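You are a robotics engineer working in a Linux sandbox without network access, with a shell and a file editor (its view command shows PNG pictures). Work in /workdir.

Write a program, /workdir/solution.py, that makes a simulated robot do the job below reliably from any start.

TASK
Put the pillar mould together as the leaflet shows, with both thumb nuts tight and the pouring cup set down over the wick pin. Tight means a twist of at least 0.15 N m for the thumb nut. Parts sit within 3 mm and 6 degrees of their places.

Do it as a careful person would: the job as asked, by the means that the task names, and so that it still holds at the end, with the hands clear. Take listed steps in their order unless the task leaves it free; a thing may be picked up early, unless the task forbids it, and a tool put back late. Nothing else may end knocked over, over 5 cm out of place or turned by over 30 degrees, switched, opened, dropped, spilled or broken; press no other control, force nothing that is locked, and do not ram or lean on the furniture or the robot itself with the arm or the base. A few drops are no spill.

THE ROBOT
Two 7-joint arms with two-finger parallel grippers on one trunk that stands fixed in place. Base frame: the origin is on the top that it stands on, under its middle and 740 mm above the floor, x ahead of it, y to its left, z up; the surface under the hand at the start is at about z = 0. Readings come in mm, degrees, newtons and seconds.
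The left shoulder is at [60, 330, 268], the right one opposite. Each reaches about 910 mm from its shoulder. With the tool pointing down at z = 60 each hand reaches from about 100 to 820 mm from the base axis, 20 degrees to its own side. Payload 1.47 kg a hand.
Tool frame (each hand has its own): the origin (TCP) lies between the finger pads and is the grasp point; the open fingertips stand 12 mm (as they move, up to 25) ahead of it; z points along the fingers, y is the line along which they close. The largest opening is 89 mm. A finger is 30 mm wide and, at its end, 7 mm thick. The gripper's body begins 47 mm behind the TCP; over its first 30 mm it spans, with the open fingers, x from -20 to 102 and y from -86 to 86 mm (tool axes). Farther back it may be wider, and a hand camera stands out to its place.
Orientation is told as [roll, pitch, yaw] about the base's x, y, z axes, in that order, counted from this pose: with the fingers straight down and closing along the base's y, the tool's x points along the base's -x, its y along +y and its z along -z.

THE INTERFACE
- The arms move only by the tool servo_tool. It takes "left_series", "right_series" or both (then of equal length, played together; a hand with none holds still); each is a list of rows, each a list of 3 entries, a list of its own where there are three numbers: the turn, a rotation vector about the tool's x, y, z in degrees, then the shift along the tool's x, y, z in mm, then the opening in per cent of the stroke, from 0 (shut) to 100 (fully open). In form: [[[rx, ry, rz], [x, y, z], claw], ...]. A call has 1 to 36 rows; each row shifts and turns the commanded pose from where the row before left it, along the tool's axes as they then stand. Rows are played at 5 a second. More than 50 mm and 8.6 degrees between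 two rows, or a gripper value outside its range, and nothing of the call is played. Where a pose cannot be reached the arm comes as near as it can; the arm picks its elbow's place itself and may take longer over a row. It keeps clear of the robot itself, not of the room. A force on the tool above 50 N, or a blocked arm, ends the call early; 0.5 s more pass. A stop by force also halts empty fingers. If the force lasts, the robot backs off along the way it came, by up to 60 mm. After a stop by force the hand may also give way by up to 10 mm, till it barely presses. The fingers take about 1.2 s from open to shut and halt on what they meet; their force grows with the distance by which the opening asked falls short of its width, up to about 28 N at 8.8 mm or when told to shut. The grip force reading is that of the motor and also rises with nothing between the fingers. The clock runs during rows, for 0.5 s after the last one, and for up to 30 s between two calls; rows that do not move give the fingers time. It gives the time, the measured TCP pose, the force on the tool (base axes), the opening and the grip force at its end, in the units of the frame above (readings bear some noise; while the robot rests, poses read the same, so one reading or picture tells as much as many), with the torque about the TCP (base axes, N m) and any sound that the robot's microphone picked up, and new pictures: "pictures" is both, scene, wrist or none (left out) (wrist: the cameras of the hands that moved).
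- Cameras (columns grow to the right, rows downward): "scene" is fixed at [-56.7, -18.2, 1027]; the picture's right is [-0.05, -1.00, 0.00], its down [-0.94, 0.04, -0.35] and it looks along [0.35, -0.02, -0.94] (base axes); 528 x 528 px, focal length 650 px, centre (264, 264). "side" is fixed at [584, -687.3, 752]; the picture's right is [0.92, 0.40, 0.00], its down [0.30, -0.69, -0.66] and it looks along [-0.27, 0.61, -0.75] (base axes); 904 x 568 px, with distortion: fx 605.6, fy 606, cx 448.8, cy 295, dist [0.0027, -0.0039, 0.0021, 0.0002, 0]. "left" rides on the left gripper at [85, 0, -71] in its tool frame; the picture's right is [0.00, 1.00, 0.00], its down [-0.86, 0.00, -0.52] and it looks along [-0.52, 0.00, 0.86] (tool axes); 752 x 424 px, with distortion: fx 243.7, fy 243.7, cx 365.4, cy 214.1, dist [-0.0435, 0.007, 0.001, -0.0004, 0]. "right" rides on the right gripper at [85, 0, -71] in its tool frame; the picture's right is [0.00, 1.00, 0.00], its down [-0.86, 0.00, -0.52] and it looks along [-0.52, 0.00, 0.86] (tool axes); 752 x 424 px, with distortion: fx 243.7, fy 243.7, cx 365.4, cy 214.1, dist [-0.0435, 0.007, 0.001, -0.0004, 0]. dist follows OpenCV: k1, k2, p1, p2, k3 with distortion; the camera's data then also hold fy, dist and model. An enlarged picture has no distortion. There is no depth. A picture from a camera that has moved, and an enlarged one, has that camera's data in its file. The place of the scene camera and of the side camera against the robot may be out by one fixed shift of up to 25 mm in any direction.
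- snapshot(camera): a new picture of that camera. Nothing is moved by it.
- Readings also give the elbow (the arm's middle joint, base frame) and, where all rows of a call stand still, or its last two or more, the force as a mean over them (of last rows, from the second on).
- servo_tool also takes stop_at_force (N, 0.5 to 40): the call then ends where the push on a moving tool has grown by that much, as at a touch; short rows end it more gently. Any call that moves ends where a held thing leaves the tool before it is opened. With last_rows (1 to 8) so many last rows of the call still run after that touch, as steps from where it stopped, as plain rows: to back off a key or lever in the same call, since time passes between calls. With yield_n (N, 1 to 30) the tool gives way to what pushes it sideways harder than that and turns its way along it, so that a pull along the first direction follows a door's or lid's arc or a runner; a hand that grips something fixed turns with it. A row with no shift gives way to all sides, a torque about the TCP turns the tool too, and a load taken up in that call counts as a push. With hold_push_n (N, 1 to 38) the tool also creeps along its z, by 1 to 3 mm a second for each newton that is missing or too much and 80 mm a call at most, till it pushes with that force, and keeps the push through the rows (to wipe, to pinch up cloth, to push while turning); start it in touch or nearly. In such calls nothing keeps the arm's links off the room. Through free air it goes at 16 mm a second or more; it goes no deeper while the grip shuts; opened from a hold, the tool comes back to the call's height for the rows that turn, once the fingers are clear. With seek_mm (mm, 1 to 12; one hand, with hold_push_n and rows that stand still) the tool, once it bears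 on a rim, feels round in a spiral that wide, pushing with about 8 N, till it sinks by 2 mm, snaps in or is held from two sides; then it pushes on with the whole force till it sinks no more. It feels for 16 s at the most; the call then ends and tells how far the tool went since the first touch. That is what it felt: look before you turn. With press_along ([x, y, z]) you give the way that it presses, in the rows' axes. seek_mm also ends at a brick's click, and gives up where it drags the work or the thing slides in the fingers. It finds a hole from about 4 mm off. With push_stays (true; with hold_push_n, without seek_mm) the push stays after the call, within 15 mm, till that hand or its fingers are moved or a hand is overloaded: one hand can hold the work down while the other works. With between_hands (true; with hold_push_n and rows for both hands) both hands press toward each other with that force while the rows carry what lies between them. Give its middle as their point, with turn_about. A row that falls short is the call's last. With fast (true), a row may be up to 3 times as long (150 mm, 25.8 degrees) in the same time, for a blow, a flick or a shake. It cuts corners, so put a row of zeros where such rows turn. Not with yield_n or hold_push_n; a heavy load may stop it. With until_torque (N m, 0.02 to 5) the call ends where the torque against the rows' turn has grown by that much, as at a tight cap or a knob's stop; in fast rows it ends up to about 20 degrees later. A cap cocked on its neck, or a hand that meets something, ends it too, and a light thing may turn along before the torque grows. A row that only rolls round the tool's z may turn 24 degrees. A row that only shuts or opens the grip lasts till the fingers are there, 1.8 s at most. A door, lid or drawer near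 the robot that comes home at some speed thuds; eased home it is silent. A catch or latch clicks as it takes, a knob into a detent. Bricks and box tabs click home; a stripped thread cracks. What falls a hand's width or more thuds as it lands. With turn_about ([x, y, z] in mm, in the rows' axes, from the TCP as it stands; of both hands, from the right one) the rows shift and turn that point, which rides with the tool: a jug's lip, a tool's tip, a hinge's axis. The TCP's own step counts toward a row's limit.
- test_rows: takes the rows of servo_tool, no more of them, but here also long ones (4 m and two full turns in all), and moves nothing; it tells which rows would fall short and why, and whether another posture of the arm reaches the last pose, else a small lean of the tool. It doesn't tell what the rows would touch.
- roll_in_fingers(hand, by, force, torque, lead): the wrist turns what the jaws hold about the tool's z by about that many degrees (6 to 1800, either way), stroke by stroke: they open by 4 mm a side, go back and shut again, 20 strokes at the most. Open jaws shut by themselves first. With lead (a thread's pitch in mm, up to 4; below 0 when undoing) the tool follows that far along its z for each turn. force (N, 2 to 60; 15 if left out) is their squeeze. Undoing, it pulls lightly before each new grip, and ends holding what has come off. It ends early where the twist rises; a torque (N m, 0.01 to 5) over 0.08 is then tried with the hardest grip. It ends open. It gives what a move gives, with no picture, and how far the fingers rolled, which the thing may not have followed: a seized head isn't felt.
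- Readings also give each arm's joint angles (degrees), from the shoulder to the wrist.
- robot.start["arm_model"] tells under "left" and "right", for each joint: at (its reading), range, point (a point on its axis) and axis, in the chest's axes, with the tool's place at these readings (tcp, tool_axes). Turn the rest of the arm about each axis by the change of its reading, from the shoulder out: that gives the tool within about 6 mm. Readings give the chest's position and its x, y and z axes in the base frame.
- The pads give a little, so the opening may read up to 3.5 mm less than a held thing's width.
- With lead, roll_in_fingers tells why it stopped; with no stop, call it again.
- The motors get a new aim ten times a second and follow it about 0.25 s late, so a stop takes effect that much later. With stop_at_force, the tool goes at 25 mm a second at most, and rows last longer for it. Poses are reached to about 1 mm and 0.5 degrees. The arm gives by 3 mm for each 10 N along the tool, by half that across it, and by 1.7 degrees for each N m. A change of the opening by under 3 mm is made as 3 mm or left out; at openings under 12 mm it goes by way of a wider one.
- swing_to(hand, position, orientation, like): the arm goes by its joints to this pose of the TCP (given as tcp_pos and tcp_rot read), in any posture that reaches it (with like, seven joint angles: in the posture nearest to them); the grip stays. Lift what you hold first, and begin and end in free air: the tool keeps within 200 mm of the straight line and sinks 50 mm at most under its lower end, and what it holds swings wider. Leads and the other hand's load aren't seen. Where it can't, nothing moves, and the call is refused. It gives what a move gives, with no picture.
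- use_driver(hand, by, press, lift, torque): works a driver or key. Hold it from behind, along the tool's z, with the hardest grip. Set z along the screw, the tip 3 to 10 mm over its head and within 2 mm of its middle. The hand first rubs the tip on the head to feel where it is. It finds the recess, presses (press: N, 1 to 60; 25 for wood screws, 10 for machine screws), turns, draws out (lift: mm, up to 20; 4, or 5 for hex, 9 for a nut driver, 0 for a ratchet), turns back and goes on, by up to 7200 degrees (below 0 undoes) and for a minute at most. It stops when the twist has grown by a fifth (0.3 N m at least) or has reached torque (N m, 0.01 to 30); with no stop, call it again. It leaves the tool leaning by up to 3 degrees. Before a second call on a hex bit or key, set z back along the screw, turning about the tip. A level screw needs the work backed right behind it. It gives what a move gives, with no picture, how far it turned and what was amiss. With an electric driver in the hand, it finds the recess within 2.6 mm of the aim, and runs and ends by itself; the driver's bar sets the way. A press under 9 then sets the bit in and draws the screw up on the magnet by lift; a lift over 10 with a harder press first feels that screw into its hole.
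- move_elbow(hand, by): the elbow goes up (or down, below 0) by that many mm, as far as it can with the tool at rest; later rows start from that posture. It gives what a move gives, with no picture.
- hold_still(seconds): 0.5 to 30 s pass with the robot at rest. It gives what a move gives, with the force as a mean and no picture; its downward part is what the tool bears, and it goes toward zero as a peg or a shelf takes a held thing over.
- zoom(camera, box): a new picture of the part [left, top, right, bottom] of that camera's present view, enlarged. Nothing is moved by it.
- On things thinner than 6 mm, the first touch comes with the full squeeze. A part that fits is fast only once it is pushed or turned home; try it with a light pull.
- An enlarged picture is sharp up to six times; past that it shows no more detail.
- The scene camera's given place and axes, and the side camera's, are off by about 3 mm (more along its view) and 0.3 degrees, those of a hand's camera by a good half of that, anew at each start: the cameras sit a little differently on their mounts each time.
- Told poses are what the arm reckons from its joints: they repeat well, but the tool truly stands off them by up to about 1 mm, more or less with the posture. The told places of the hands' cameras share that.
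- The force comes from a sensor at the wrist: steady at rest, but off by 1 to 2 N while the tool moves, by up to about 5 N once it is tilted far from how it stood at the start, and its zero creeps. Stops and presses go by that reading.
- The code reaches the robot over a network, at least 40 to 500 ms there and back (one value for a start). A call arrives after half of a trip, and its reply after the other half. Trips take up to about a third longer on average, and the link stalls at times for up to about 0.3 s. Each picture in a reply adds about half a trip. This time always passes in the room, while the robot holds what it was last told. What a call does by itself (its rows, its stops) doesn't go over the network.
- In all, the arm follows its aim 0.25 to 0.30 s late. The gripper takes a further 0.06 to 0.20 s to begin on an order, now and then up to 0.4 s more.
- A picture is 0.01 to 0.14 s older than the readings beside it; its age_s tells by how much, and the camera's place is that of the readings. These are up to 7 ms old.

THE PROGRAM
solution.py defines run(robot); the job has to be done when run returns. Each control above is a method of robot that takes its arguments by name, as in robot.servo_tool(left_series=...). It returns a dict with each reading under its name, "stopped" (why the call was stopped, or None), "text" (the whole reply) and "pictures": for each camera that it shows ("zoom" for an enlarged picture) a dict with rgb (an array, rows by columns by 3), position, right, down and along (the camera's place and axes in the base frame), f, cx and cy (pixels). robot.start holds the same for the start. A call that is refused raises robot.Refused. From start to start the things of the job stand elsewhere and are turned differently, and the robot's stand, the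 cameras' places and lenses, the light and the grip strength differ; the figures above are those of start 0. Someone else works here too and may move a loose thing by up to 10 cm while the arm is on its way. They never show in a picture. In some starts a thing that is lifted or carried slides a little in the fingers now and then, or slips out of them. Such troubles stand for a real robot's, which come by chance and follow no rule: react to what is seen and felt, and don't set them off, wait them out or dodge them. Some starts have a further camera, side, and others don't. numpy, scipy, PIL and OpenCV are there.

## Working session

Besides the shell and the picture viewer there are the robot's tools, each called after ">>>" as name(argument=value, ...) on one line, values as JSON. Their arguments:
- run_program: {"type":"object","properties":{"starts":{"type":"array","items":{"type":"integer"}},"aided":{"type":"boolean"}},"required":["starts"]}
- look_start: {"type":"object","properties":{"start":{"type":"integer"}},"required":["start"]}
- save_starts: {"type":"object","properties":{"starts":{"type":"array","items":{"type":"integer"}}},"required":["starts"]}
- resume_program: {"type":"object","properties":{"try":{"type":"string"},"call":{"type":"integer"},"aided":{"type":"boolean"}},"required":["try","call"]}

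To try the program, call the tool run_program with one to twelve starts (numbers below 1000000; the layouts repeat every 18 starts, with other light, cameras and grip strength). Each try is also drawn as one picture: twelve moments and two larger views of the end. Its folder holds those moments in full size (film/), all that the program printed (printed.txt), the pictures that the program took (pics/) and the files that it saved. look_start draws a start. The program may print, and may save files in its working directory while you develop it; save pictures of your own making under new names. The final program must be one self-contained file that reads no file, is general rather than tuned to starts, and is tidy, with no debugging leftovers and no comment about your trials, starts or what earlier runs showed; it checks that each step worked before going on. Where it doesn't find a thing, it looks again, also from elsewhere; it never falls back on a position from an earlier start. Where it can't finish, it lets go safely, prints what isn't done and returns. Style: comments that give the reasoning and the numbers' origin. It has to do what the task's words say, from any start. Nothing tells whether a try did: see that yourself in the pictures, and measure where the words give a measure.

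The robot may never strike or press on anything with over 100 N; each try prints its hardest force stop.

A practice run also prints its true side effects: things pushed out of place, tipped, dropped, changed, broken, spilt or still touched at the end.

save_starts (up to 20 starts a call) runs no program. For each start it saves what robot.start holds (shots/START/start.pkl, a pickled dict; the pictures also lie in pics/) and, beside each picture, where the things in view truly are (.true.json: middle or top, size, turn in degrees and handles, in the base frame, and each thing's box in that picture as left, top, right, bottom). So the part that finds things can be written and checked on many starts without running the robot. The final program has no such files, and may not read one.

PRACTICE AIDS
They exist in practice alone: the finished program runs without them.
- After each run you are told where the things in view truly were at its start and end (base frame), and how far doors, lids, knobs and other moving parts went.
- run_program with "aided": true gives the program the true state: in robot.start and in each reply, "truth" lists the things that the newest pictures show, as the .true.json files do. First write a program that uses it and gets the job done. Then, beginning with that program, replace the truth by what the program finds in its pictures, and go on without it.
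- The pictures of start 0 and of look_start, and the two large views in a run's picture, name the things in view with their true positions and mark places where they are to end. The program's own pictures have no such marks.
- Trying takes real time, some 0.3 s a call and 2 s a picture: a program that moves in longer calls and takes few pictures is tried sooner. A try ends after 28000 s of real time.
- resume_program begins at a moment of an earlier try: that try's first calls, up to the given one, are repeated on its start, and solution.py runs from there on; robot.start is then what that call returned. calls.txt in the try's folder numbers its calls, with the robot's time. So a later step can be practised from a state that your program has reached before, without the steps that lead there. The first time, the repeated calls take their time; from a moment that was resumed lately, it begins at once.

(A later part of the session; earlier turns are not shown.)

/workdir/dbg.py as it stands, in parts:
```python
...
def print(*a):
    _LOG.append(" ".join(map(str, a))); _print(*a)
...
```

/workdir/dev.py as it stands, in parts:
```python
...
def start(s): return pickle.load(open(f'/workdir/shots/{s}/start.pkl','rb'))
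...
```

```bash
cd /workdir && cat src/20_shapes.py; tail -5 runs/036_start45/calls.txt; cat drop.py
```

```text
# ----------------------------------------------------------------------------------------
# The kit. All sizes were measured in enlarged pictures. Each shape stands on z = 0 in its
# own frame, the way up that the leaflet shows, with its long side along x.
# ----------------------------------------------------------------------------------------

BOARD_TOP = 9.0      # the work board lies on the table, which is at z = 0
STUD_SPAN = 56.0     # from the middle of the mould base to each stud
BASE_TOP = 26.0      # this and the following heights count from the board
POCKET_FLOOR = 18.0
STUD_TIP = 121.0
PIN_LENGTH = 125.0
THREAD_PITCH = 1.0


def outline(points, closed=False, spacing=2.5):
    """Sample points and tangents along a chain of straight edges."""
    points = np.array(points, float)
    ends = np.roll(points, -1, axis=0) if closed else points[1:]
    rows = []
    for a, b in zip(points, ends):
        count = max(1, round(np.linalg.norm(b - a) / spacing))
        share = (np.arange(count)[:, None] + 0.5) / count
        rows.append(np.hstack([a + share * (b - a), np.tile(unit(b - a), (count, 1))]))
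    return np.vstack(rows)


def ring(radius, z, x=0.0):
    angle = np.linspace(0, 2 * np.pi, int(16 + 2.5 * radius), endpoint=False)
    cos, sin = np.cos(angle), np.sin(angle)
    return np.c_[x + radius * cos, radius * sin, np.full(len(angle), z), -sin, cos, 0 * sin]


def rectangle(half_x, half_y, z, radius=0.0):
    corners = [(sx * (half_x - radius) + radius * math.cos(a),
                sy * (half_y - radius) + radius * math.sin(a), z)
               for k, (sx, sy) in enumerate([(1, 1), (-1, 1), (-1, -1), (1, -1)])
               for a in np.radians(90 * k + np.linspace(0, 90, 5 if radius else 1))]
    return outline(corners, closed=True)


def in_slab(x, y, z, half_x, half_y, height, radius):
    corner = np.hypot(np.maximum(abs(x) - half_x + radius, 0),
                      np.maximum(abs(y) - half_y + radius, 0))
    return (corner < radius) & (z > 0) & (z < height)


class Shape:
    """A part's body (solid), the edges that show in a picture, and its colour.

    cones are the round walls (x, r0, z0, r1, z1), whose outline depends on the viewpoint.
    rests are the tilts (rotation vectors) in which the part can lie on a flat top.
    """

    def __init__(self, name, low, high, solid, edges, cones=(), colour=None, rests=(),
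                 is_round=False):
        self.name, self.solid, self.cones, self.colour = name, solid, cones, colour
        self.low, self.high = np.array(low, float), np.array(high, float)
        self.middle = (self.low + self.high) / 2
        self.radius = np.linalg.norm(self.high - self.middle)
        self.edges = np.vstack(edges)
        self.rests = [turn(tilt) for tilt in [(0, 0, 0), *rests]]
        self.is_round = is_round
        axes = [np.linspace(a + 0.2, b - 0.2, math.ceil((b - a) / 2) + 1)
                for a, b in zip(low, high)]
        grid = np.stack(np.meshgrid(*axes, indexing="ij"), -1).reshape(-1, 3)
        grid = grid[self.contains(grid)]
        buried = np.all([self.contains(grid + 2 * way) for way in (X, Y, Z, -X, -Y, -Z)], axis=0)
        self.skin = grid[~buried]

    def contains(self, points):
        inside = np.all((points > self.low) & (points < self.high), axis=-1)
        inside[inside] = self.solid(*points[inside].T)
        return inside

    def edges_from(self, eye):
        """All edge samples, with the outlines of the round walls as seen from eye."""
        rows = [self.edges]
        for x, r0, z0, r1, z1 in self.cones:
            distance = math.hypot(eye[0] - x, eye[1])
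            level_radius = r0 + (r1 - r0) * (eye[2] - z0) / (z1 - z0)
            if abs(level_radius) < distance:
                for side in (1, -1):
                    a = math.atan2(eye[1], eye[0] - x) + side * math.acos(level_radius / distance)
                    rows.append(outline([(x + r * math.cos(a), r * math.sin(a), z)
                                         for r, z in ((r0, z0), (r1, z1))]))
        return np.vstack(rows)


def base_shape():
    def solid(x, y, z):
        flare = np.clip(z - (BASE_TOP - 2), 0, None)
        pocket = (abs(x) < 28.6 + flare) & (abs(y) < 22.6 + flare) & (z > POCKET_FLOOR - 0.01)
        stud = np.hypot(abs(x) - STUD_SPAN, y) < np.where(z < 97.9, 5.4, 2.85)
        return in_slab(x, y, z, 80, 45, BASE_TOP - 0.4, 7) & ~pocket | stud

    edges = [rectangle(80, 45, BASE_TOP - 0.3, 7), rectangle(30.5, 24.5, BASE_TOP),
             rectangle(28.65, 22.65, BASE_TOP - 1.85), ring(3.6, POCKET_FLOOR)]
    cones = []
    for x in (STUD_SPAN, -STUD_SPAN):
        edges += [ring(2.0, STUD_TIP, x), ring(4.7, 98, x)]
        cones += [(x, 5.45, 30, 5.45, 95), (x, 2.93, 99, 2.93, 118)]
    return Shape("mould base", (-80, -45, 0), (80, 45, STUD_TIP), solid, edges, cones)


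def half_shape():
    """The frame's origin lies on the axis of the fluted cavity, which opens toward -y."""
    def flute(angle):
        return 14.7 + 1.4 * abs(np.sin(5 * angle))

    def solid(x, y, z):
        return (abs(x) < np.where(z < 40, 28, 25)) & (np.hypot(x, y) > flute(np.arctan2(y, x)))

    angle = np.linspace(0, np.pi, 31)
    cavity = np.c_[flute(angle) * np.cos(angle), flute(angle) * np.sin(angle)].tolist()
    edges = [outline([(*p, z) for p in cavity + [(-w, 0), (-w, 22), (w, 22), (w, 0)]], True)
             for z, w in ((0, 28), (80, 25))]
    for s in (1, -1):
        edges += [outline([(28 * s, y, 0), (28 * s, y, 40), (25 * s, y, 40), (25 * s, y, 80)])
                  for y in (0, 22)]
        edges += [outline([(w * s, 0, 40), (w * s, 22, 40)]) for w in (25, 28)]
        edges.append(outline([(14.7 * s, 0, 0), (14.7 * s, 0, 80)]))
    return Shape("mould half", (-28, 0, 0), (28, 22, 80), solid, edges, colour="pink",
                 rests=[90 * X, -90 * X, 90 * Y, -90 * Y, 180 * Y])


def flat_shape(name, half_y, bore, in_window, window_edge, colour):
    """Collar and plate: 136 long and 8 thick; their openings have 1 mm chamfers."""
    def solid(x, y, z):
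        flare = np.clip(abs(z - 4) - 3, 0, None)
        rim = np.clip(abs(z - 4) - 3.3, 0, None)
        return (in_slab(x, y, z, 68 - rim, half_y - rim, 8, 8) & ~in_window(x, y, flare + 0.05)
                & (np.hypot(abs(x) - STUD_SPAN, y) > bore + flare + 0.05))

    edges = [rectangle(68 - rim, half_y - rim, z, 8 - rim)
             for z, rim in ((0.7, 0), (7.3, 0), (8, 0.7))]
    for z in (1, 7):
        edges += [window_edge(z), ring(bore, z, STUD_SPAN), ring(bore, z, -STUD_SPAN)]
    return Shape(name, (-68, -half_y, 0), (68, half_y, 8), solid, edges, colour=colour)


def round_shape(name, outer, inner, rings, colour, rests):
    """A turned part, from the (radius, height) corners of its outer and inner profile."""
    def solid(x, y, z):
        r = np.hypot(x, y)
        return ((r < np.interp(z, *np.transpose(outer)[::-1]) - 0.05)
                & (r > np.interp(z, *np.transpose(inner)[::-1]) + 0.05))

    r, height = np.max(outer, axis=0)
    cones = [(0, *a, *b) for a, b in zip(outer, outer[1:]) if b[1] - a[1] > 3]
    return Shape(name, (-r, -r, 0), (r, r, height), solid, [ring(*c) for c in rings], cones,
                 colour, rests, is_round=True)


BASE = base_shape()
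HALF = half_shape()
COLLAR = flat_shape("clamp collar", 28, 6.0,
                    lambda x, y, more: (abs(x) < 25.55 + more) & (abs(y) < 22.6 + more),
                    lambda z: rectangle(25.55, 22.6, z), "blue")
PLATE = flat_shape("top plate", 23, 3.3, lambda x, y, more: np.hypot(x, y) < 14 + more,
                   lambda z: ring(14, z), None)
NUT = round_shape("thumb nut", [(7, 0), (7, 5), (12.45, 5.01), (12.45, 13.4), (11.85, 14)],
                  [(4, 0), (3.3, 0.7), (3.3, 13.3), (4, 14)],
                  [(7, 0), (12.45, 5.3), (12.45, 13.4), (11.85, 14),
                   (3.3, 0.7), (3.3, 13.3), (4, 14)],
                  "yellow", [45 * X, 90 * X, 135 * X, 180 * X])
CUP = round_shape("pouring cup", [(13.3, 0), (13.5, 7), (17, 7.01), (23, 15), (23, 31)],
                  [(2.3, 0), (2.3, 8), (10.4, 8.01), (20, 19), (20, 31)],
                  [(13.3, 0), (23, 15), (23, 31), (20, 31), (10.4, 8.1), (6.1, 8.1)],
                  "yellow", [55 * X, 90 * X, 180 * X])
PIN = round_shape("wick pin", [(1.4, 0), (2, 0.6), (2, PIN_LENGTH - 0.6), (1.4, PIN_LENGTH)],
                  [(-1, 0), (-1, PIN_LENGTH)], [(1.4, 0), (1.4, PIN_LENGTH)], None, [90 * X])
STAND = Shape("pin stand", (-15, -15, 0), (15, 15, 24),
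              lambda x, y, z: in_slab(x, y, z, 15, 15, 23.5, 3.5),
              [rectangle(15, 15, z, 3.5) for z in (0, 23.4)])
BAR = Shape("wooden bar", (-4, -18, 0), (4, 18, 8), lambda x, y, z: z < 8, [rectangle(4, 18, 8)])


class Part:
    """A shape at a pose in the robot's base frame."""

    def __init__(self, shape, pose):
        self.shape, self.pose = shape, pose
        self.views = []  # from all round, if it took such to make out how it lies

    def turn_over(self):
        self.pose = self.pose @ about(self.shape.middle, turn(X, 180))

    def moved(self, motion):
        return Part(self.shape, motion @ self.pose)

    @property
    def middle(self):
        return apply(self.pose, self.shape.middle)

    @property
    def axis(self):
        return self.pose[:3, 2]

    @property
    def tilt(self):
        return angle_between(self.axis, Z)

    @property
    def skin(self):
        return apply(self.pose, self.shape.skin)

    @property
    def corners(self):
        return apply(self.pose, list(itertools.product(*zip(self.shape.low, self.shape.high))))


def resting(shape, attitude, xy, support):
    """The shape in that attitude, its middle over xy, its lowest point at height support."""
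    middle = apply(attitude, shape.middle)
    lowest = apply(attitude, shape.skin)[:, 2].min() - 0.2
    return Part(shape, shift(xy[0] - middle[0], xy[1] - middle[1], support - lowest) @ attitude)


# ----------------------------------------------------------------------------------------
# The gripper, as boxes in its tool frame, measured in pictures taken square-on
# ----------------------------------------------------------------------------------------

STROKE = 88.9
CAMERA = np.array([85.0, 0.0, -71.0])


def tip_reach(width):
    """How far the fingertips stand ahead of the TCP: they swing on links 55 mm long."""
    return math.sqrt(55 ** 2 - (width / 2 - 8) ** 2) - 30


def gripper_boxes(width):
    """Rows of (low corner, high corner); the first two are the pads."""
    tip, inner = tip_reach(width), width / 2
    finger = [(15, 0, 7, 0, 39), (8, 7, 14, 8, 39), (12, 2, 19, 39, 56), (6, 8, 32, 50, 62),
              (6, 8, 47, 58, 85)]  # half width in x; outward from the pad; back from the tip
    boxes = [[(-w, min(s * (inner + a), s * (inner + b)), tip - d),
              (w, max(s * (inner + a), s * (inner + b)), tip - c)]
             for w, a, b, c, d in finger for s in (1, -1)]
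    boxes += [[(-22, -50, -80), (28, 50, -47)],      # palm
              [(-38, -50, -250), (38, 50, -80)],     # body and flange
              [(-51, -18, -118), (-22, 18, -76)],    # box on the side away from the camera
              [(69, -14, -102), (103, 14, -64)],     # camera
              [(38, -7, -125), (75, 7, -88)]]        # its rod
    return np.array(boxes, float)


577 1196.5 s zoom
578 1199.4 s swing_to
579 1200.6 s hold_still
580 1200.9 s zoom
581 1204.8 s swing_to


# ======== practice only: let parts fall, to exercise the recovery ========
DROPS = {"wick pin":0.3,"mould half":0.3,"clamp collar":0.3,"top plate":0.3,"thumb nut":0.3,"pouring cup":0.3}
_RNG = []
def _fall(job, hand, way):
    rng = _RNG[0]
    tilt = turn(X, rng.uniform(-1, 1) * {"top plate": 40, "clamp collar": 30}.get(hand.load.shape.name, 15)) @ turn(Y, rng.uniform(-12, 12))
    goal = shift(0, 0, 12) @ hand.aim @ tilt
    if hand.pose[2, 2] > -0.9: goal = hand.aim
    try: hand.move(goal)
    except OutOfReach: pass
    poses = straight(hand.aim, shift(way) @ hand.aim, 30, 7); poses = poses + [poses[-1]] * 6
    key, rows = list(hand.series(poses).items())[0]
    for row in rows[max(0, len(rows) - 8):-4]: row[2] = min(100, (hand.load.grasp.width + 25) / 0.889)
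    print(f"DROP {hand.load.shape.name} at {place(poses[-1]).round()}")
    hand.aim = poses[-1]
    hand.read(hand.robot.servo_tool(**{key: rows}))
    hand.rest(1.5)
_insert = Job.insert
def _insert2(self, hand, step, seat, lean):
    if not _RNG: _RNG.append(np.random.default_rng(int(self.robot.start["pictures"]["left"]["rgb"].sum())))
    rng = _RNG[0]; name = step.shape.name
    if rng.random() < DROPS.get(name, 0):
        DROPS[name] = max(0, DROPS[name] - 1) if DROPS[name] >= 1 else 0
        if rng.random() < OVER_MOULD:
            self.rig.swing_over(hand, self.bench.base.pose @ seat @ inverse(hand.load.pose))
            _fall(self, hand, np.r_[rng.uniform(-25, 25, 2), 0])
        else:
            self.rig.rise(hand)
            _fall(self, hand, (self.bench.base.middle - place(hand.aim)) * (1, 1, 0) * rng.uniform(0, 0.5))
    return _insert(self, hand, step, seat, lean)
Job.insert = _insert2
OVER_MOULD = 0.5
STOP_AFTER = 99
_tasks = Job.tasks
Job.tasks = lambda self: [] if len(self.bench.fitted) >= STOP_AFTER else _tasks(self)
```

```bash
cd /workdir && ./D '{"top plate":1}' 0 5
```

```text
2723 lines
```

>>> run_program(starts=[41,42,43,45], aided=true)

```text
start 41: the program ran to its end; ended at 510 s after 295 calls; force stops 0; side effects: none; picture: runs/037_start41/film.png
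truly, at the start (base frame, mm): wick pin middle [413.0, 230.0, 75.0], turned -90.0 degrees; mould half middle [250.0, 39.0, 49.0], turned 99.0 degrees; mould half middle [240.0, 387.0, 49.0], turned -125.0 degrees; clamp collar middle [298.0, -140.0, 21.0], turned -90.0 degrees; top plate middle [403.0, -140.0, 21.0], turned -90.0 degrees; pouring cup middle [514.0, 359.0, 25.0], turned 116.0 degrees; thumb nut middle [442.0, 161.0, 16.0], turned -58.0 degrees; thumb nut middle [433.0, -249.0, 16.0], turned -17.0 degrees; pillar mould leaflet middle [650.0, 77.0, 133.0], turned -90.0 degrees; mould base middle [363.0, 80.0, 70.0], turned -90.0 degrees; grey work board middle [373.0, 80.0, 17.0], turned -90.0 degrees
truly, at the end (base frame, mm): wick pin middle [365.0, 79.0, 75.0], turned -120.0 degrees; mould half middle [352.0, 80.0, 67.0], turned 90.0 degrees; mould half middle [374.0, 80.0, 67.0], turned -90.0 degrees; clamp collar middle [363.0, 81.0, 71.0], turned -90.0 degrees; top plate middle [363.0, 80.0, 111.0], turned 90.0 degrees; pouring cup middle [514.0, 359.0, 25.0], turned 116.0 degrees; thumb nut middle [442.0, 161.0, 16.0], turned -57.0 degrees; thumb nut middle [433.0, -249.0, 16.0], turned -17.0 degrees
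DROP top plate at [ 396. -103.  205.]
Setback while trying to fit the top plate: the top plate has slipped out of the fingers.
The mould is put together, both nuts are tight and the cup is on.
cpu 25 pictures 78 calls 295

start 42: the program ran to its end; ended at 450 s after 270 calls; force stops 0; side effects: none; picture: runs/037_start42/film.png
truly, at the start (base frame, mm): wick pin middle [413.0, 30.0, 75.0], turned -90.0 degrees; mould half middle [261.0, -64.0, 49.0], turned 117.0 degrees; mould half middle [251.0, 164.0, 49.0], turned 131.0 degrees; clamp collar middle [298.0, -340.0, 21.0], turned -90.0 degrees; top plate middle [403.0, -340.0, 21.0], turned -90.0 degrees; pouring cup middle [506.0, 161.0, 25.0], turned -80.0 degrees; thumb nut middle [488.0, -47.0, 16.0], turned 89.0 degrees; thumb nut middle [483.0, -410.0, 16.0], turned -117.0 degrees; mould base middle [363.0, -120.0, 70.0], turned -90.0 degrees; grey work board middle [373.0, -120.0, 17.0], turned -90.0 degrees; pillar mould leaflet middle [650.0, -112.0, 133.0], turned -91.0 degrees
truly, at the end (base frame, mm): wick pin middle [363.0, -120.0, 75.0], turned -120.0 degrees; mould half middle [352.0, -120.0, 67.0], turned 90.0 degrees; mould half middle [374.0, -120.0, 67.0], turned -90.0 degrees; clamp collar middle [363.0, -120.0, 71.0], turned 90.0 degrees; top plate middle [364.0, -120.0, 111.0], turned 90.0 degrees; pouring cup middle [506.0, 161.0, 25.0], turned -80.0 degrees; thumb nut middle [488.0, -47.0, 16.0], turned 89.0 degrees; thumb nut middle [483.0, -410.0, 16.0], turned -117.0 degrees
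DROP top plate at [ 386. -244.  205.]
Setback while trying to fit the top plate: the top plate has slipped out of the fingers.
The mould is put together, both nuts are tight and the cup is on.
cpu 22 pictures 75 calls 270

start 43: the program ran to its end; ended at 343 s after 273 calls; force stops 0; side effects: none; picture: runs/037_start43/film.png
truly, at the start (base frame, mm): wick pin middle [413.0, 80.0, 75.0], turned -90.0 degrees; mould half middle [221.0, -116.0, 49.0], turned -45.0 degrees; mould half middle [230.0, 19.0, 49.0], turned -17.0 degrees; clamp collar middle [298.0, -290.0, 21.0], turned -90.0 degrees; top plate middle [403.0, -290.0, 21.0], turned -90.0 degrees; pouring cup middle [368.0, 150.0, 25.0], turned -46.0 degrees; thumb nut middle [506.0, -34.0, 16.0], turned 52.0 degrees; thumb nut middle [410.0, -403.0, 16.0], turned 47.0 degrees; mould base middle [363.0, -70.0, 70.0], turned -90.0 degrees; pillar mould leaflet middle [640.0, -70.0, 133.0], turned -90.0 degrees; grey work board middle [373.0, -70.0, 17.0], turned -90.0 degrees
truly, at the end (base frame, mm): wick pin middle [365.0, -70.0, 75.0], turned -120.0 degrees; mould half middle [352.0, -70.0, 67.0], turned 90.0 degrees; mould half middle [374.0, -70.0, 67.0], turned -90.0 degrees; clamp collar middle [363.0, -70.0, 71.0], turned -90.0 degrees; top plate middle [363.0, -69.0, 111.0], turned -90.0 degrees; pouring cup middle [368.0, 150.0, 25.0], turned -46.0 degrees; thumb nut middle [506.0, -34.0, 16.0], turned 52.0 degrees; thumb nut middle [410.0, -403.0, 16.0], turned 47.0 degrees
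DROP top plate at [ 399. -271.  205.]
Setback while trying to fit the top plate: the top plate has slipped out of the fingers.
The mould is put together, both nuts are tight and the cup is on.
cpu 24 pictures 77 calls 273

start 45: the program ran to its end; ended at 518 s after 332 calls; force stops 0; side effects: none; picture: runs/037_start45/film.png
truly, at the start (base frame, mm): wick pin middle [413.0, 180.0, 75.0], turned -90.0 degrees; mould half middle [257.0, 357.0, 49.0], turned 119.0 degrees; mould half middle [261.0, 266.0, 49.0], turned 99.0 degrees; clamp collar middle [298.0, -190.0, 21.0], turned -90.0 degrees; top plate middle [403.0, -190.0, 21.0], turned -90.0 degrees; pouring cup middle [460.0, 294.0, 25.0], turned -77.0 degrees; thumb nut middle [465.0, -61.0, 16.0], turned -84.0 degrees; thumb nut middle [465.0, -259.0, 16.0], turned 106.0 degrees; pillar mould leaflet middle [646.0, 40.0, 133.0], turned -90.0 degrees; mould base middle [363.0, 30.0, 70.0], turned -90.0 degrees; grey work board middle [373.0, 30.0, 17.0], turned -90.0 degrees
truly, at the end (base frame, mm): wick pin middle [363.0, 29.0, 75.0], turned -90.0 degrees; mould half middle [375.0, 30.0, 67.0], turned -90.0 degrees; mould half middle [352.0, 30.0, 67.0], turned 90.0 degrees; clamp collar middle [364.0, 30.0, 71.0], turned -90.0 degrees; top plate middle [363.0, 30.0, 111.0], turned 90.0 degrees; pouring cup middle [460.0, 294.0, 25.0], turned -77.0 degrees; thumb nut middle [465.0, -61.0, 16.0], turned -84.0 degrees; thumb nut middle [465.0, -259.0, 16.0], turned 106.0 degrees
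Setback while trying to fit the second mould half: the mould half has slipped out of the fingers.
DROP top plate at [ 393. -133.  205.]
Setback while trying to fit the top plate: the top plate has slipped out of the fingers.
The mould is put together, both nuts are tight and the cup is on.
cpu 29 pictures 94 calls 332
```

```bash
cd /workdir && printf 'def run(robot):\n    robot.hold_still(seconds=1)\n' > solution.py; sed -n '250,256p;290,296p;328,334p;364,370p;381,388p' runs/036_start45/calls.txt
```

```text
250 406.1 s servo_tool
251 408.0 s servo_tool
252 410.0 s servo_tool
253 411.8 s servo_tool
254 413.6 s servo_tool
255 415.9 s hold_still
256 418.8 s swing_to
290 467.8 s servo_tool
291 469.4 s servo_tool
292 470.4 s servo_tool
293 473.7 s servo_tool
294 475.5 s servo_tool
295 477.8 s hold_still
296 480.6 s swing_to
328 531.4 s servo_tool
329 533.5 s servo_tool
330 535.1 s servo_tool
331 537.4 s swing_to
332 539.2 s servo_tool
333 541.5 s hold_still
334 543.7 s swing_to
364 584.1 s servo_tool
365 585.7 s servo_tool
366 587.7 s servo_tool
367 589.9 s servo_tool
368 591.5 s servo_tool
369 594.7 s swing_to
370 595.0 s test_rows
381 605.5 s servo_tool
382 606.5 s servo_tool
383 609.7 s servo_tool
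384 611.5 s servo_tool
385 614.3 s servo_tool
386 615.4 s servo_tool
387 616.7 s hold_still
388 617.0 s zoom
```

>>> resume_program(try="036_start45", call=388)

```text
start 45: the program ran to its end; ended at 619 s after 1 calls; force stops 0; side effects: pillar top was dropped, not set down; picture: runs/038_start45/film.png
truly, at the start (base frame, mm): wick pin middle [413.0, 180.0, 75.0], turned -90.0 degrees; mould half middle [257.0, 357.0, 49.0], turned 119.0 degrees; mould half middle [261.0, 266.0, 49.0], turned 99.0 degrees; clamp collar middle [298.0, -190.0, 21.0], turned -90.0 degrees; top plate middle [403.0, -190.0, 21.0], turned -90.0 degrees; pouring cup middle [460.0, 294.0, 25.0], turned -77.0 degrees; thumb nut middle [465.0, -61.0, 16.0], turned -84.0 degrees; thumb nut middle [465.0, -259.0, 16.0], turned 106.0 degrees; pillar mould leaflet middle [646.0, 40.0, 133.0], turned -90.0 degrees; mould base middle [363.0, 30.0, 70.0], turned -90.0 degrees; grey work board middle [373.0, 30.0, 17.0], turned -90.0 degrees
truly, at the end (base frame, mm): wick pin middle [363.0, 32.0, 75.0], turned -90.0 degrees; mould half middle [375.0, 30.0, 67.0], turned -90.0 degrees; mould half middle [352.0, 30.0, 67.0], turned 90.0 degrees; clamp collar middle [363.0, 30.0, 71.0], turned -90.0 degrees; top plate middle [364.0, 30.0, 111.0], turned 90.0 degrees; pouring cup middle [460.0, 294.0, 25.0], turned -77.0 degrees; thumb nut middle [465.0, -61.0, 16.0], turned -84.0 degrees; thumb nut middle [465.0, -259.0, 16.0], turned 106.0 degrees; mould base middle [363.0, 30.0, 70.0], turned -90.0 degrees; grey work board middle [373.0, 30.0, 17.0], turned -90.0 degrees; pillar mould leaflet middle [646.0, 40.0, 133.0], turned -90.0 degrees
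```

>>> resume_program(try="036_start45", call=328)

```text
start 45: the program ran to its end; ended at 533 s after 1 calls; force stops 0; side effects: pillar top is still touched; picture: runs/039_start45/film.png
truly, at the start (base frame, mm): wick pin middle [413.0, 180.0, 75.0], turned -90.0 degrees; mould half middle [257.0, 357.0, 49.0], turned 119.0 degrees; mould half middle [261.0, 266.0, 49.0], turned 99.0 degrees; clamp collar middle [298.0, -190.0, 21.0], turned -90.0 degrees; top plate middle [403.0, -190.0, 21.0], turned -90.0 degrees; pouring cup middle [460.0, 294.0, 25.0], turned -77.0 degrees; thumb nut middle [465.0, -61.0, 16.0], turned -84.0 degrees; thumb nut middle [465.0, -259.0, 16.0], turned 106.0 degrees; pillar mould leaflet middle [646.0, 40.0, 133.0], turned -90.0 degrees; mould base middle [363.0, 30.0, 70.0], turned -90.0 degrees; grey work board middle [373.0, 30.0, 17.0], turned -90.0 degrees
truly, at the end (base frame, mm): wick pin middle [363.0, 32.0, 75.0], turned -90.0 degrees; mould half middle [375.0, 30.0, 67.0], turned -90.0 degrees; mould half middle [352.0, 30.0, 67.0], turned 90.0 degrees; clamp collar middle [363.0, 30.0, 71.0], turned -90.0 degrees; top plate middle [404.0, -188.0, 21.0], turned -92.0 degrees; pouring cup middle [460.0, 294.0, 25.0], turned -77.0 degrees; thumb nut middle [465.0, -61.0, 16.0], turned -84.0 degrees; thumb nut middle [465.0, -259.0, 16.0], turned 106.0 degrees; mould base middle [363.0, 30.0, 70.0], turned -90.0 degrees; grey work board middle [373.0, 30.0, 17.0], turned -90.0 degrees; pillar mould leaflet middle [646.0, 40.0, 133.0], turned -90.0 degrees
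```

>>> resume_program(try="036_start45", call=287)

```text
start 45: the program ran to its end; ended at 464 s after 1 calls; force stops 0; side effects: none; picture: runs/040_start45/film.png
truly, at the start (base frame, mm): wick pin middle [413.0, 180.0, 75.0], turned -90.0 degrees; mould half middle [257.0, 357.0, 49.0], turned 119.0 degrees; mould half middle [261.0, 266.0, 49.0], turned 99.0 degrees; clamp collar middle [298.0, -190.0, 21.0], turned -90.0 degrees; top plate middle [403.0, -190.0, 21.0], turned -90.0 degrees; pouring cup middle [460.0, 294.0, 25.0], turned -77.0 degrees; thumb nut middle [465.0, -61.0, 16.0], turned -84.0 degrees; thumb nut middle [465.0, -259.0, 16.0], turned 106.0 degrees; pillar mould leaflet middle [646.0, 40.0, 133.0], turned -90.0 degrees; mould base middle [363.0, 30.0, 70.0], turned -90.0 degrees; grey work board middle [373.0, 30.0, 17.0], turned -90.0 degrees
truly, at the end (base frame, mm): wick pin middle [363.0, 32.0, 75.0], turned -90.0 degrees; mould half middle [375.0, 30.0, 67.0], turned -90.0 degrees; mould half middle [352.0, 30.0, 67.0], turned 90.0 degrees; clamp collar middle [363.0, 30.0, 71.0], turned -90.0 degrees; top plate middle [410.0, -192.0, 21.0], turned -89.0 degrees; pouring cup middle [460.0, 294.0, 25.0], turned -77.0 degrees; thumb nut middle [465.0, -61.0, 16.0], turned -84.0 degrees; thumb nut middle [465.0, -259.0, 16.0], turned 106.0 degrees; mould base middle [363.0, 30.0, 70.0], turned -90.0 degrees; grey work board middle [373.0, 30.0, 17.0], turned -90.0 degrees; pillar mould leaflet middle [646.0, 40.0, 133.0], turned -90.0 degrees
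```

>>> resume_program(try="036_start45", call=333)

```text
start 45: the program ran to its end; ended at 545 s after 1 calls; force stops 0; side effects: none; picture: runs/041_start45/film.png
truly, at the start (base frame, mm): wick pin middle [413.0, 180.0, 75.0], turned -90.0 degrees; mould half middle [257.0, 357.0, 49.0], turned 119.0 degrees; mould half middle [261.0, 266.0, 49.0], turned 99.0 degrees; clamp collar middle [298.0, -190.0, 21.0], turned -90.0 degrees; top plate middle [403.0, -190.0, 21.0], turned -90.0 degrees; pouring cup middle [460.0, 294.0, 25.0], turned -77.0 degrees; thumb nut middle [465.0, -61.0, 16.0], turned -84.0 degrees; thumb nut middle [465.0, -259.0, 16.0], turned 106.0 degrees; pillar mould leaflet middle [646.0, 40.0, 133.0], turned -90.0 degrees; mould base middle [363.0, 30.0, 70.0], turned -90.0 degrees; grey work board middle [373.0, 30.0, 17.0], turned -90.0 degrees
truly, at the end (base frame, mm): wick pin middle [363.0, 32.0, 75.0], turned -90.0 degrees; mould half middle [375.0, 30.0, 67.0], turned -90.0 degrees; mould half middle [352.0, 30.0, 67.0], turned 90.0 degrees; clamp collar middle [363.0, 30.0, 71.0], turned -90.0 degrees; top plate middle [363.0, 30.0, 111.0], turned 90.0 degrees; pouring cup middle [460.0, 294.0, 25.0], turned -77.0 degrees; thumb nut middle [465.0, -61.0, 16.0], turned -84.0 degrees; thumb nut middle [465.0, -259.0, 16.0], turned 106.0 degrees; mould base middle [363.0, 30.0, 70.0], turned -90.0 degrees; grey work board middle [373.0, 30.0, 17.0], turned -90.0 degrees; pillar mould leaflet middle [646.0, 40.0, 133.0], turned -90.0 degrees
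```

>>> resume_program(try="036_start45", call=382)

```text
start 45: the program ran to its end; ended at 610 s after 1 calls; force stops 0; side effects: pillar pin is still touched; picture: runs/042_start45/film.png
truly, at the start (base frame, mm): wick pin middle [413.0, 180.0, 75.0], turned -90.0 degrees; mould half middle [257.0, 357.0, 49.0], turned 119.0 degrees; mould half middle [261.0, 266.0, 49.0], turned 99.0 degrees; clamp collar middle [298.0, -190.0, 21.0], turned -90.0 degrees; top plate middle [403.0, -190.0, 21.0], turned -90.0 degrees; pouring cup middle [460.0, 294.0, 25.0], turned -77.0 degrees; thumb nut middle [465.0, -61.0, 16.0], turned -84.0 degrees; thumb nut middle [465.0, -259.0, 16.0], turned 106.0 degrees; pillar mould leaflet middle [646.0, 40.0, 133.0], turned -90.0 degrees; mould base middle [363.0, 30.0, 70.0], turned -90.0 degrees; grey work board middle [373.0, 30.0, 17.0], turned -90.0 degrees
truly, at the end (base frame, mm): wick pin middle [364.0, 33.0, 74.0], turned -90.0 degrees; mould half middle [375.0, 30.0, 67.0], turned -90.0 degrees; mould half middle [352.0, 30.0, 67.0], turned 90.0 degrees; clamp collar middle [363.0, 30.0, 71.0], turned -90.0 degrees; top plate middle [363.0, 30.0, 111.0], turned 90.0 degrees; pouring cup middle [460.0, 294.0, 25.0], turned -77.0 degrees; thumb nut middle [465.0, -61.0, 16.0], turned -84.0 degrees; thumb nut middle [465.0, -259.0, 16.0], turned 106.0 degrees; mould base middle [363.0, 30.0, 70.0], turned -90.0 degrees; grey work board middle [373.0, 30.0, 17.0], turned -90.0 degrees; pillar mould leaflet middle [646.0, 40.0, 133.0], turned -90.0 degrees
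```

>>> resume_program(try="036_start45", call=295)

```text
start 45: the program ran to its end; ended at 480 s after 1 calls; force stops 0; side effects: none; picture: runs/043_start45/film.png
truly, at the start (base frame, mm): wick pin middle [413.0, 180.0, 75.0], turned -90.0 degrees; mould half middle [257.0, 357.0, 49.0], turned 119.0 degrees; mould half middle [261.0, 266.0, 49.0], turned 99.0 degrees; clamp collar middle [298.0, -190.0, 21.0], turned -90.0 degrees; top plate middle [403.0, -190.0, 21.0], turned -90.0 degrees; pouring cup middle [460.0, 294.0, 25.0], turned -77.0 degrees; thumb nut middle [465.0, -61.0, 16.0], turned -84.0 degrees; thumb nut middle [465.0, -259.0, 16.0], turned 106.0 degrees; pillar mould leaflet middle [646.0, 40.0, 133.0], turned -90.0 degrees; mould base middle [363.0, 30.0, 70.0], turned -90.0 degrees; grey work board middle [373.0, 30.0, 17.0], turned -90.0 degrees
truly, at the end (base frame, mm): wick pin middle [363.0, 32.0, 75.0], turned -90.0 degrees; mould half middle [375.0, 30.0, 67.0], turned -90.0 degrees; mould half middle [352.0, 30.0, 67.0], turned 90.0 degrees; clamp collar middle [363.0, 30.0, 71.0], turned -90.0 degrees; top plate middle [405.0, -188.0, 21.0], turned -92.0 degrees; pouring cup middle [460.0, 294.0, 25.0], turned -77.0 degrees; thumb nut middle [465.0, -61.0, 16.0], turned -84.0 degrees; thumb nut middle [465.0, -259.0, 16.0], turned 106.0 degrees; mould base middle [363.0, 30.0, 70.0], turned -90.0 degrees; grey work board middle [373.0, 30.0, 17.0], turned -90.0 degrees; pillar mould leaflet middle [646.0, 40.0, 133.0], turned -90.0 degrees
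```

```bash
cd /workdir && for r in 038 041 042; do echo == $r; ls runs/${r}_start45 runs/${r}_start45/film | head -30 | tr '\n' ' '; tail -4 runs/${r}_start45/calls.txt; sed -n '329,334p' runs/${r}_start45/calls.txt; done
```

```text
== 038
runs/038_start45: calls.txt film film.png pics printed.txt solution.py  runs/038_start45/film: 00_0s.png 01_25s.png 02_51s.png 03_90s.png 04_112s.png 05_143s.png 06_185s.png 07_234s.png 08_291s.png 09_406s.png 10_508s.png 11_619s.png 386 615.4 s servo_tool
387 616.7 s hold_still
388 617.0 s zoom
389 618.9 s hold_still
329 533.5 s servo_tool
330 535.1 s servo_tool
331 537.4 s swing_to
332 539.2 s servo_tool
333 541.5 s hold_still
334 543.7 s swing_to
== 041
runs/041_start45: calls.txt film film.png printed.txt solution.py  runs/041_start45/film: 00_529s.png 01_529s.png 02_529s.png 03_529s.png 04_529s.png 05_529s.png 06_545s.png 07_545s.png 08_545s.png 09_545s.png 10_545s.png 11_545s.png 331 539.1 s swing_to
332 540.5 s servo_tool
333 542.8 s hold_still
334 544.7 s hold_still
329 533.5 s servo_tool
330 535.1 s servo_tool
331 539.1 s swing_to
332 540.5 s servo_tool
333 542.8 s hold_still
334 544.7 s hold_still
== 042
runs/042_start45: calls.txt film film.png printed.txt solution.py  runs/042_start45/film: 00_541s.png 01_541s.png 02_569s.png 03_569s.png 04_569s.png 05_569s.png 06_600s.png 07_600s.png 08_600s.png 09_600s.png 10_610s.png 11_610s.png 380 606.3 s servo_tool
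381 607.3 s servo_tool
382 608.3 s servo_tool
383 610.1 s hold_still
329 533.5 s servo_tool
330 535.1 s servo_tool
331 537.4 s swing_to
332 539.2 s servo_tool
333 542.8 s hold_still
334 545.1 s swing_to
```

View /workdir/runs/041_start45/film.png

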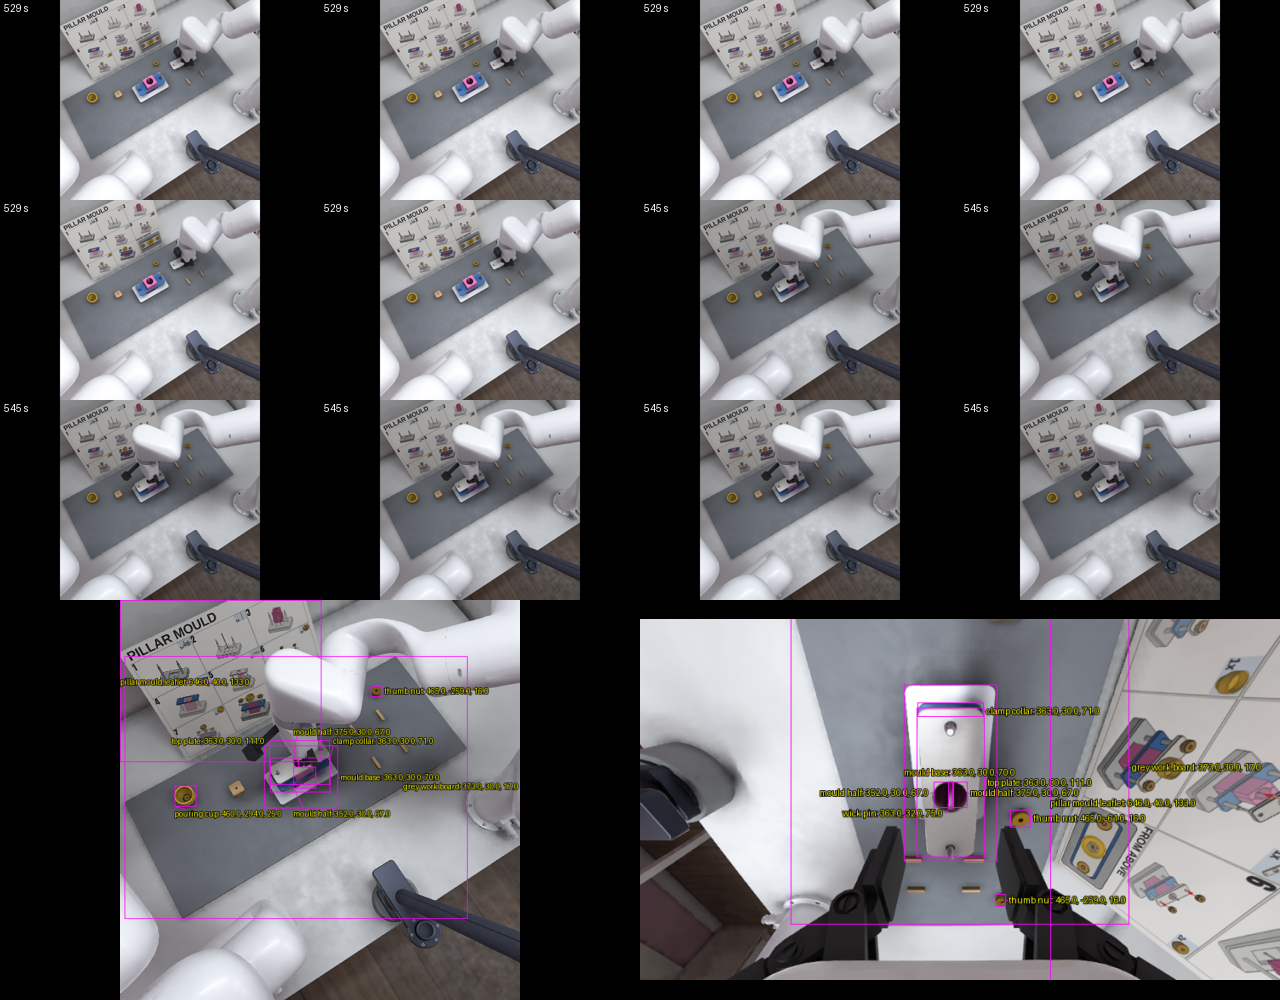

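>>> resume_program(try="038_start45", call=333)

```text
start 45: the program ran to its end; ended at 545 s after 1 calls; force stops 0; side effects: none; picture: runs/044_start45/film.png
truly, at the start (base frame, mm): wick pin middle [413.0, 180.0, 75.0], turned -90.0 degrees; mould half middle [257.0, 357.0, 49.0], turned 119.0 degrees; mould half middle [261.0, 266.0, 49.0], turned 99.0 degrees; clamp collar middle [298.0, -190.0, 21.0], turned -90.0 degrees; top plate middle [403.0, -190.0, 21.0], turned -90.0 degrees; pouring cup middle [460.0, 294.0, 25.0], turned -77.0 degrees; thumb nut middle [465.0, -61.0, 16.0], turned -84.0 degrees; thumb nut middle [465.0, -259.0, 16.0], turned 106.0 degrees; pillar mould leaflet middle [646.0, 40.0, 133.0], turned -90.0 degrees; mould base middle [363.0, 30.0, 70.0], turned -90.0 degrees; grey work board middle [373.0, 30.0, 17.0], turned -90.0 degrees
truly, at the end (base frame, mm): wick pin middle [363.0, 32.0, 75.0], turned -90.0 degrees; mould half middle [375.0, 30.0, 67.0], turned -90.0 degrees; mould half middle [352.0, 30.0, 67.0], turned 90.0 degrees; clamp collar middle [363.0, 30.0, 71.0], turned -90.0 degrees; top plate middle [363.0, 30.0, 111.0], turned 90.0 degrees; pouring cup middle [460.0, 294.0, 25.0], turned -77.0 degrees; thumb nut middle [465.0, -61.0, 16.0], turned -84.0 degrees; thumb nut middle [465.0, -259.0, 16.0], turned 106.0 degrees; mould base middle [363.0, 30.0, 70.0], turned -90.0 degrees; grey work board middle [373.0, 30.0, 17.0], turned -90.0 degrees; pillar mould leaflet middle [646.0, 40.0, 133.0], turned -90.0 degrees
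```

```bash
cd /workdir && cat > solution.py <<'EOF'
def run(robot):
    def go(dz, claw, n=1, **k):
        r = robot.servo_tool(right_series=[[[0,0,0],[0,0,dz/n],claw]]*n, **k)
        print(r["right_tcp_pos"], r["right_width"], r["right_ft_force"], r["stopped"])
    c = 55.5/0.889
    print(robot.start["right_tcp_pos"])
    go(58.8, c, 12, stop_at_force=5)
    go(0, 0)
    go(-40, 0, 8)
    go(0, 0, 10)
    go(43, 0, 16, stop_at_force=6)
    go(0, c)
    go(-60, c, 6)
EOF
```

```text
(no output)
```

>>> resume_program(try="036_start45", call=388)

```text
start 45: the program ran to its end; ended at 635 s after 7 calls; force stops 0; side effects: pillar top was dropped, not set down; picture: runs/045_start45/film.png
truly, at the start (base frame, mm): wick pin middle [413.0, 180.0, 75.0], turned -90.0 degrees; mould half middle [257.0, 357.0, 49.0], turned 119.0 degrees; mould half middle [261.0, 266.0, 49.0], turned 99.0 degrees; clamp collar middle [298.0, -190.0, 21.0], turned -90.0 degrees; top plate middle [403.0, -190.0, 21.0], turned -90.0 degrees; pouring cup middle [460.0, 294.0, 25.0], turned -77.0 degrees; thumb nut middle [465.0, -61.0, 16.0], turned -84.0 degrees; thumb nut middle [465.0, -259.0, 16.0], turned 106.0 degrees; pillar mould leaflet middle [646.0, 40.0, 133.0], turned -90.0 degrees; mould base middle [363.0, 30.0, 70.0], turned -90.0 degrees; grey work board middle [373.0, 30.0, 17.0], turned -90.0 degrees
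truly, at the end (base frame, mm): wick pin middle [363.0, 32.0, 75.0], turned -90.0 degrees; mould half middle [375.0, 30.0, 67.0], turned -90.0 degrees; mould half middle [352.0, 30.0, 67.0], turned 90.0 degrees; clamp collar middle [363.0, 30.0, 71.0], turned -90.0 degrees; top plate middle [363.0, 31.0, 111.0], turned 90.0 degrees; pouring cup middle [460.0, 294.0, 25.0], turned -77.0 degrees; thumb nut middle [465.0, -61.0, 16.0], turned -84.0 degrees; thumb nut middle [465.0, -259.0, 16.0], turned 106.0 degrees; mould base middle [363.0, 30.0, 70.0], turned -90.0 degrees; grey work board middle [373.0, 30.0, 17.0], turned -90.0 degrees; pillar mould leaflet middle [646.0, 40.0, 133.0], turned -90.0 degrees
[362.7, 30.7, 192.1]
[362.7, 30.6, 133.8] 55.5 [-0.2, -0.1, 0.4] None
[362.6, 30.4, 133.4] 46.0 [-0.3, -0.2, 0.5] None
[362.9, 30.3, 173.6] 46.0 [-0.2, 0.0, -0.2] None
[363.0, 30.4, 173.4] 46.0 [-0.3, 0.0, 0.0] None
[363.4, 30.6, 133.2] 46.0 [-0.5, -0.6, 0.7] stopped in row 16 (right hand): the force on the tool changed by as much as was asked; the commanded pose now lies on the row's line, as far along as the tool got
[363.4, 30.6, 133.1] 55.5 [-0.3, -0.1, 0.5] None
[362.8, 30.7, 193.5] 55.5 [-0.4, -0.2, 0.4] None
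```

```bash
cd /workdir && ./D '{"top plate":2, "clamp collar":3}' 0 5
```

```text
2723 lines
```

>>> run_program(starts=[41,43], aided=true)

```text
start 41: the program ran to its end; ended at 1024 s after 551 calls; force stops 0; side effects: none; picture: runs/046_start41/film.png
truly, at the start (base frame, mm): wick pin middle [413.0, 230.0, 75.0], turned -90.0 degrees; mould half middle [250.0, 39.0, 49.0], turned 99.0 degrees; mould half middle [240.0, 387.0, 49.0], turned -125.0 degrees; clamp collar middle [298.0, -140.0, 21.0], turned -90.0 degrees; top plate middle [403.0, -140.0, 21.0], turned -90.0 degrees; pouring cup middle [514.0, 359.0, 25.0], turned 116.0 degrees; thumb nut middle [442.0, 161.0, 16.0], turned -58.0 degrees; thumb nut middle [433.0, -249.0, 16.0], turned -17.0 degrees; pillar mould leaflet middle [650.0, 77.0, 133.0], turned -90.0 degrees; mould base middle [363.0, 80.0, 70.0], turned -90.0 degrees; grey work board middle [373.0, 80.0, 17.0], turned -90.0 degrees
truly, at the end (base frame, mm): wick pin middle [364.0, 78.0, 75.0], turned -119.0 degrees; mould half middle [351.0, 80.0, 67.0], turned 90.0 degrees; mould half middle [374.0, 80.0, 67.0], turned -90.0 degrees; clamp collar middle [363.0, 81.0, 71.0], turned 90.0 degrees; top plate middle [363.0, 81.0, 111.0], turned 90.0 degrees; pouring cup middle [514.0, 359.0, 25.0], turned 116.0 degrees; thumb nut middle [442.0, 161.0, 16.0], turned -57.0 degrees; thumb nut middle [433.0, -249.0, 16.0], turned -17.0 degrees
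DROP clamp collar at [329. -52. 204.]
Setback while trying to fit the clamp collar: the clamp collar has slipped out of the fingers.
DROP clamp collar at [331. -44. 208.]
Setback while trying to fit the clamp collar: the clamp collar has slipped out of the fingers.
DROP clamp collar at [469.  94. 204.]
Setback while trying to fit the clamp collar: the clamp collar has slipped out of the fingers.
DROP top plate at [388. -61. 205.]
Setback while trying to fit the top plate: the top plate has slipped out of the fingers.
DROP top plate at [413. -70. 213.]
Setback while trying to fit the top plate: the top plate has slipped out of the fingers.
The mould is put together, both nuts are tight and the cup is on.
cpu 86 pictures 161 calls 551

start 43: the program ran to its end; ended at 977 s after 786 calls; force stops 0; side effects: none; picture: runs/046_start43/film.png
truly, at the start (base frame, mm): wick pin middle [413.0, 80.0, 75.0], turned -90.0 degrees; mould half middle [221.0, -116.0, 49.0], turned -45.0 degrees; mould half middle [230.0, 19.0, 49.0], turned -17.0 degrees; clamp collar middle [298.0, -290.0, 21.0], turned -90.0 degrees; top plate middle [403.0, -290.0, 21.0], turned -90.0 degrees; pouring cup middle [368.0, 150.0, 25.0], turned -46.0 degrees; thumb nut middle [506.0, -34.0, 16.0], turned 52.0 degrees; thumb nut middle [410.0, -403.0, 16.0], turned 47.0 degrees; mould base middle [363.0, -70.0, 70.0], turned -90.0 degrees; pillar mould leaflet middle [640.0, -70.0, 133.0], turned -90.0 degrees; grey work board middle [373.0, -70.0, 17.0], turned -90.0 degrees
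truly, at the end (base frame, mm): wick pin middle [363.0, -70.0, 75.0], turned -120.0 degrees; mould half middle [352.0, -70.0, 67.0], turned 90.0 degrees; mould half middle [374.0, -70.0, 67.0], turned -90.0 degrees; clamp collar middle [416.0, 75.0, 25.0], turned -34.0 degrees; top plate middle [403.0, -290.0, 21.0], turned -90.0 degrees; pouring cup middle [369.0, 154.0, 25.0], turned -40.0 degrees; thumb nut middle [506.0, -34.0, 16.0], turned 52.0 degrees; thumb nut middle [410.0, -403.0, 16.0], turned 47.0 degrees
DROP clamp collar at [ 328. -200.  196.]
Setback while trying to fit the clamp collar: the clamp collar has slipped out of the fingers.
DROP clamp collar at [ 331. -148.  219.]
Setback while trying to fit the clamp collar: the clamp collar has slipped out of the fingers.
DROP clamp collar at [431.  43. 204.]
Setback while trying to fit the clamp collar: the clamp collar has slipped out of the fingers.
Setback while trying to fit the clamp collar: the fingers touched something beside the clamp collar.
Setback while trying to fit the clamp collar: the fingers touched something beside the clamp collar.
Setback while trying to fit the clamp collar: the fingers touched something beside the clamp collar.
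Setback while trying to fit the clamp collar: the fingers touched something beside the clamp collar.
Setback while trying to fit the clamp collar: the fingers did not close on the clamp collar.
Setback while trying to fit the clamp collar: the fingers did not close on the clamp collar.
Setback while trying to fit the clamp collar: no hand gets at the clamp collar.
Setback while trying to fit the clamp collar: no hand gets at the clamp collar.
Setback while trying to fit the clamp collar: no hand gets at the clamp collar.
Setback while trying to fit the clamp collar: no hand gets at the clamp collar.
Setback while trying to fit the clamp collar: no hand gets at the clamp collar.
Setback while trying to fit the clamp collar: no hand gets at the clamp collar.
Setback while trying to fit the clamp collar: no hand gets at the clamp collar.
Setback while trying to fit the clamp collar: no hand gets at the clamp collar.
Giving up: too many setbacks. Not done: fit the clamp collar, fit the top plate, fit the first thumb nut, tighten the first thumb nut, fit the second thumb nut, tighten the second thumb nut, fit the pouring cup, check the wick pin.
cpu 126 pictures 336 calls 786
```

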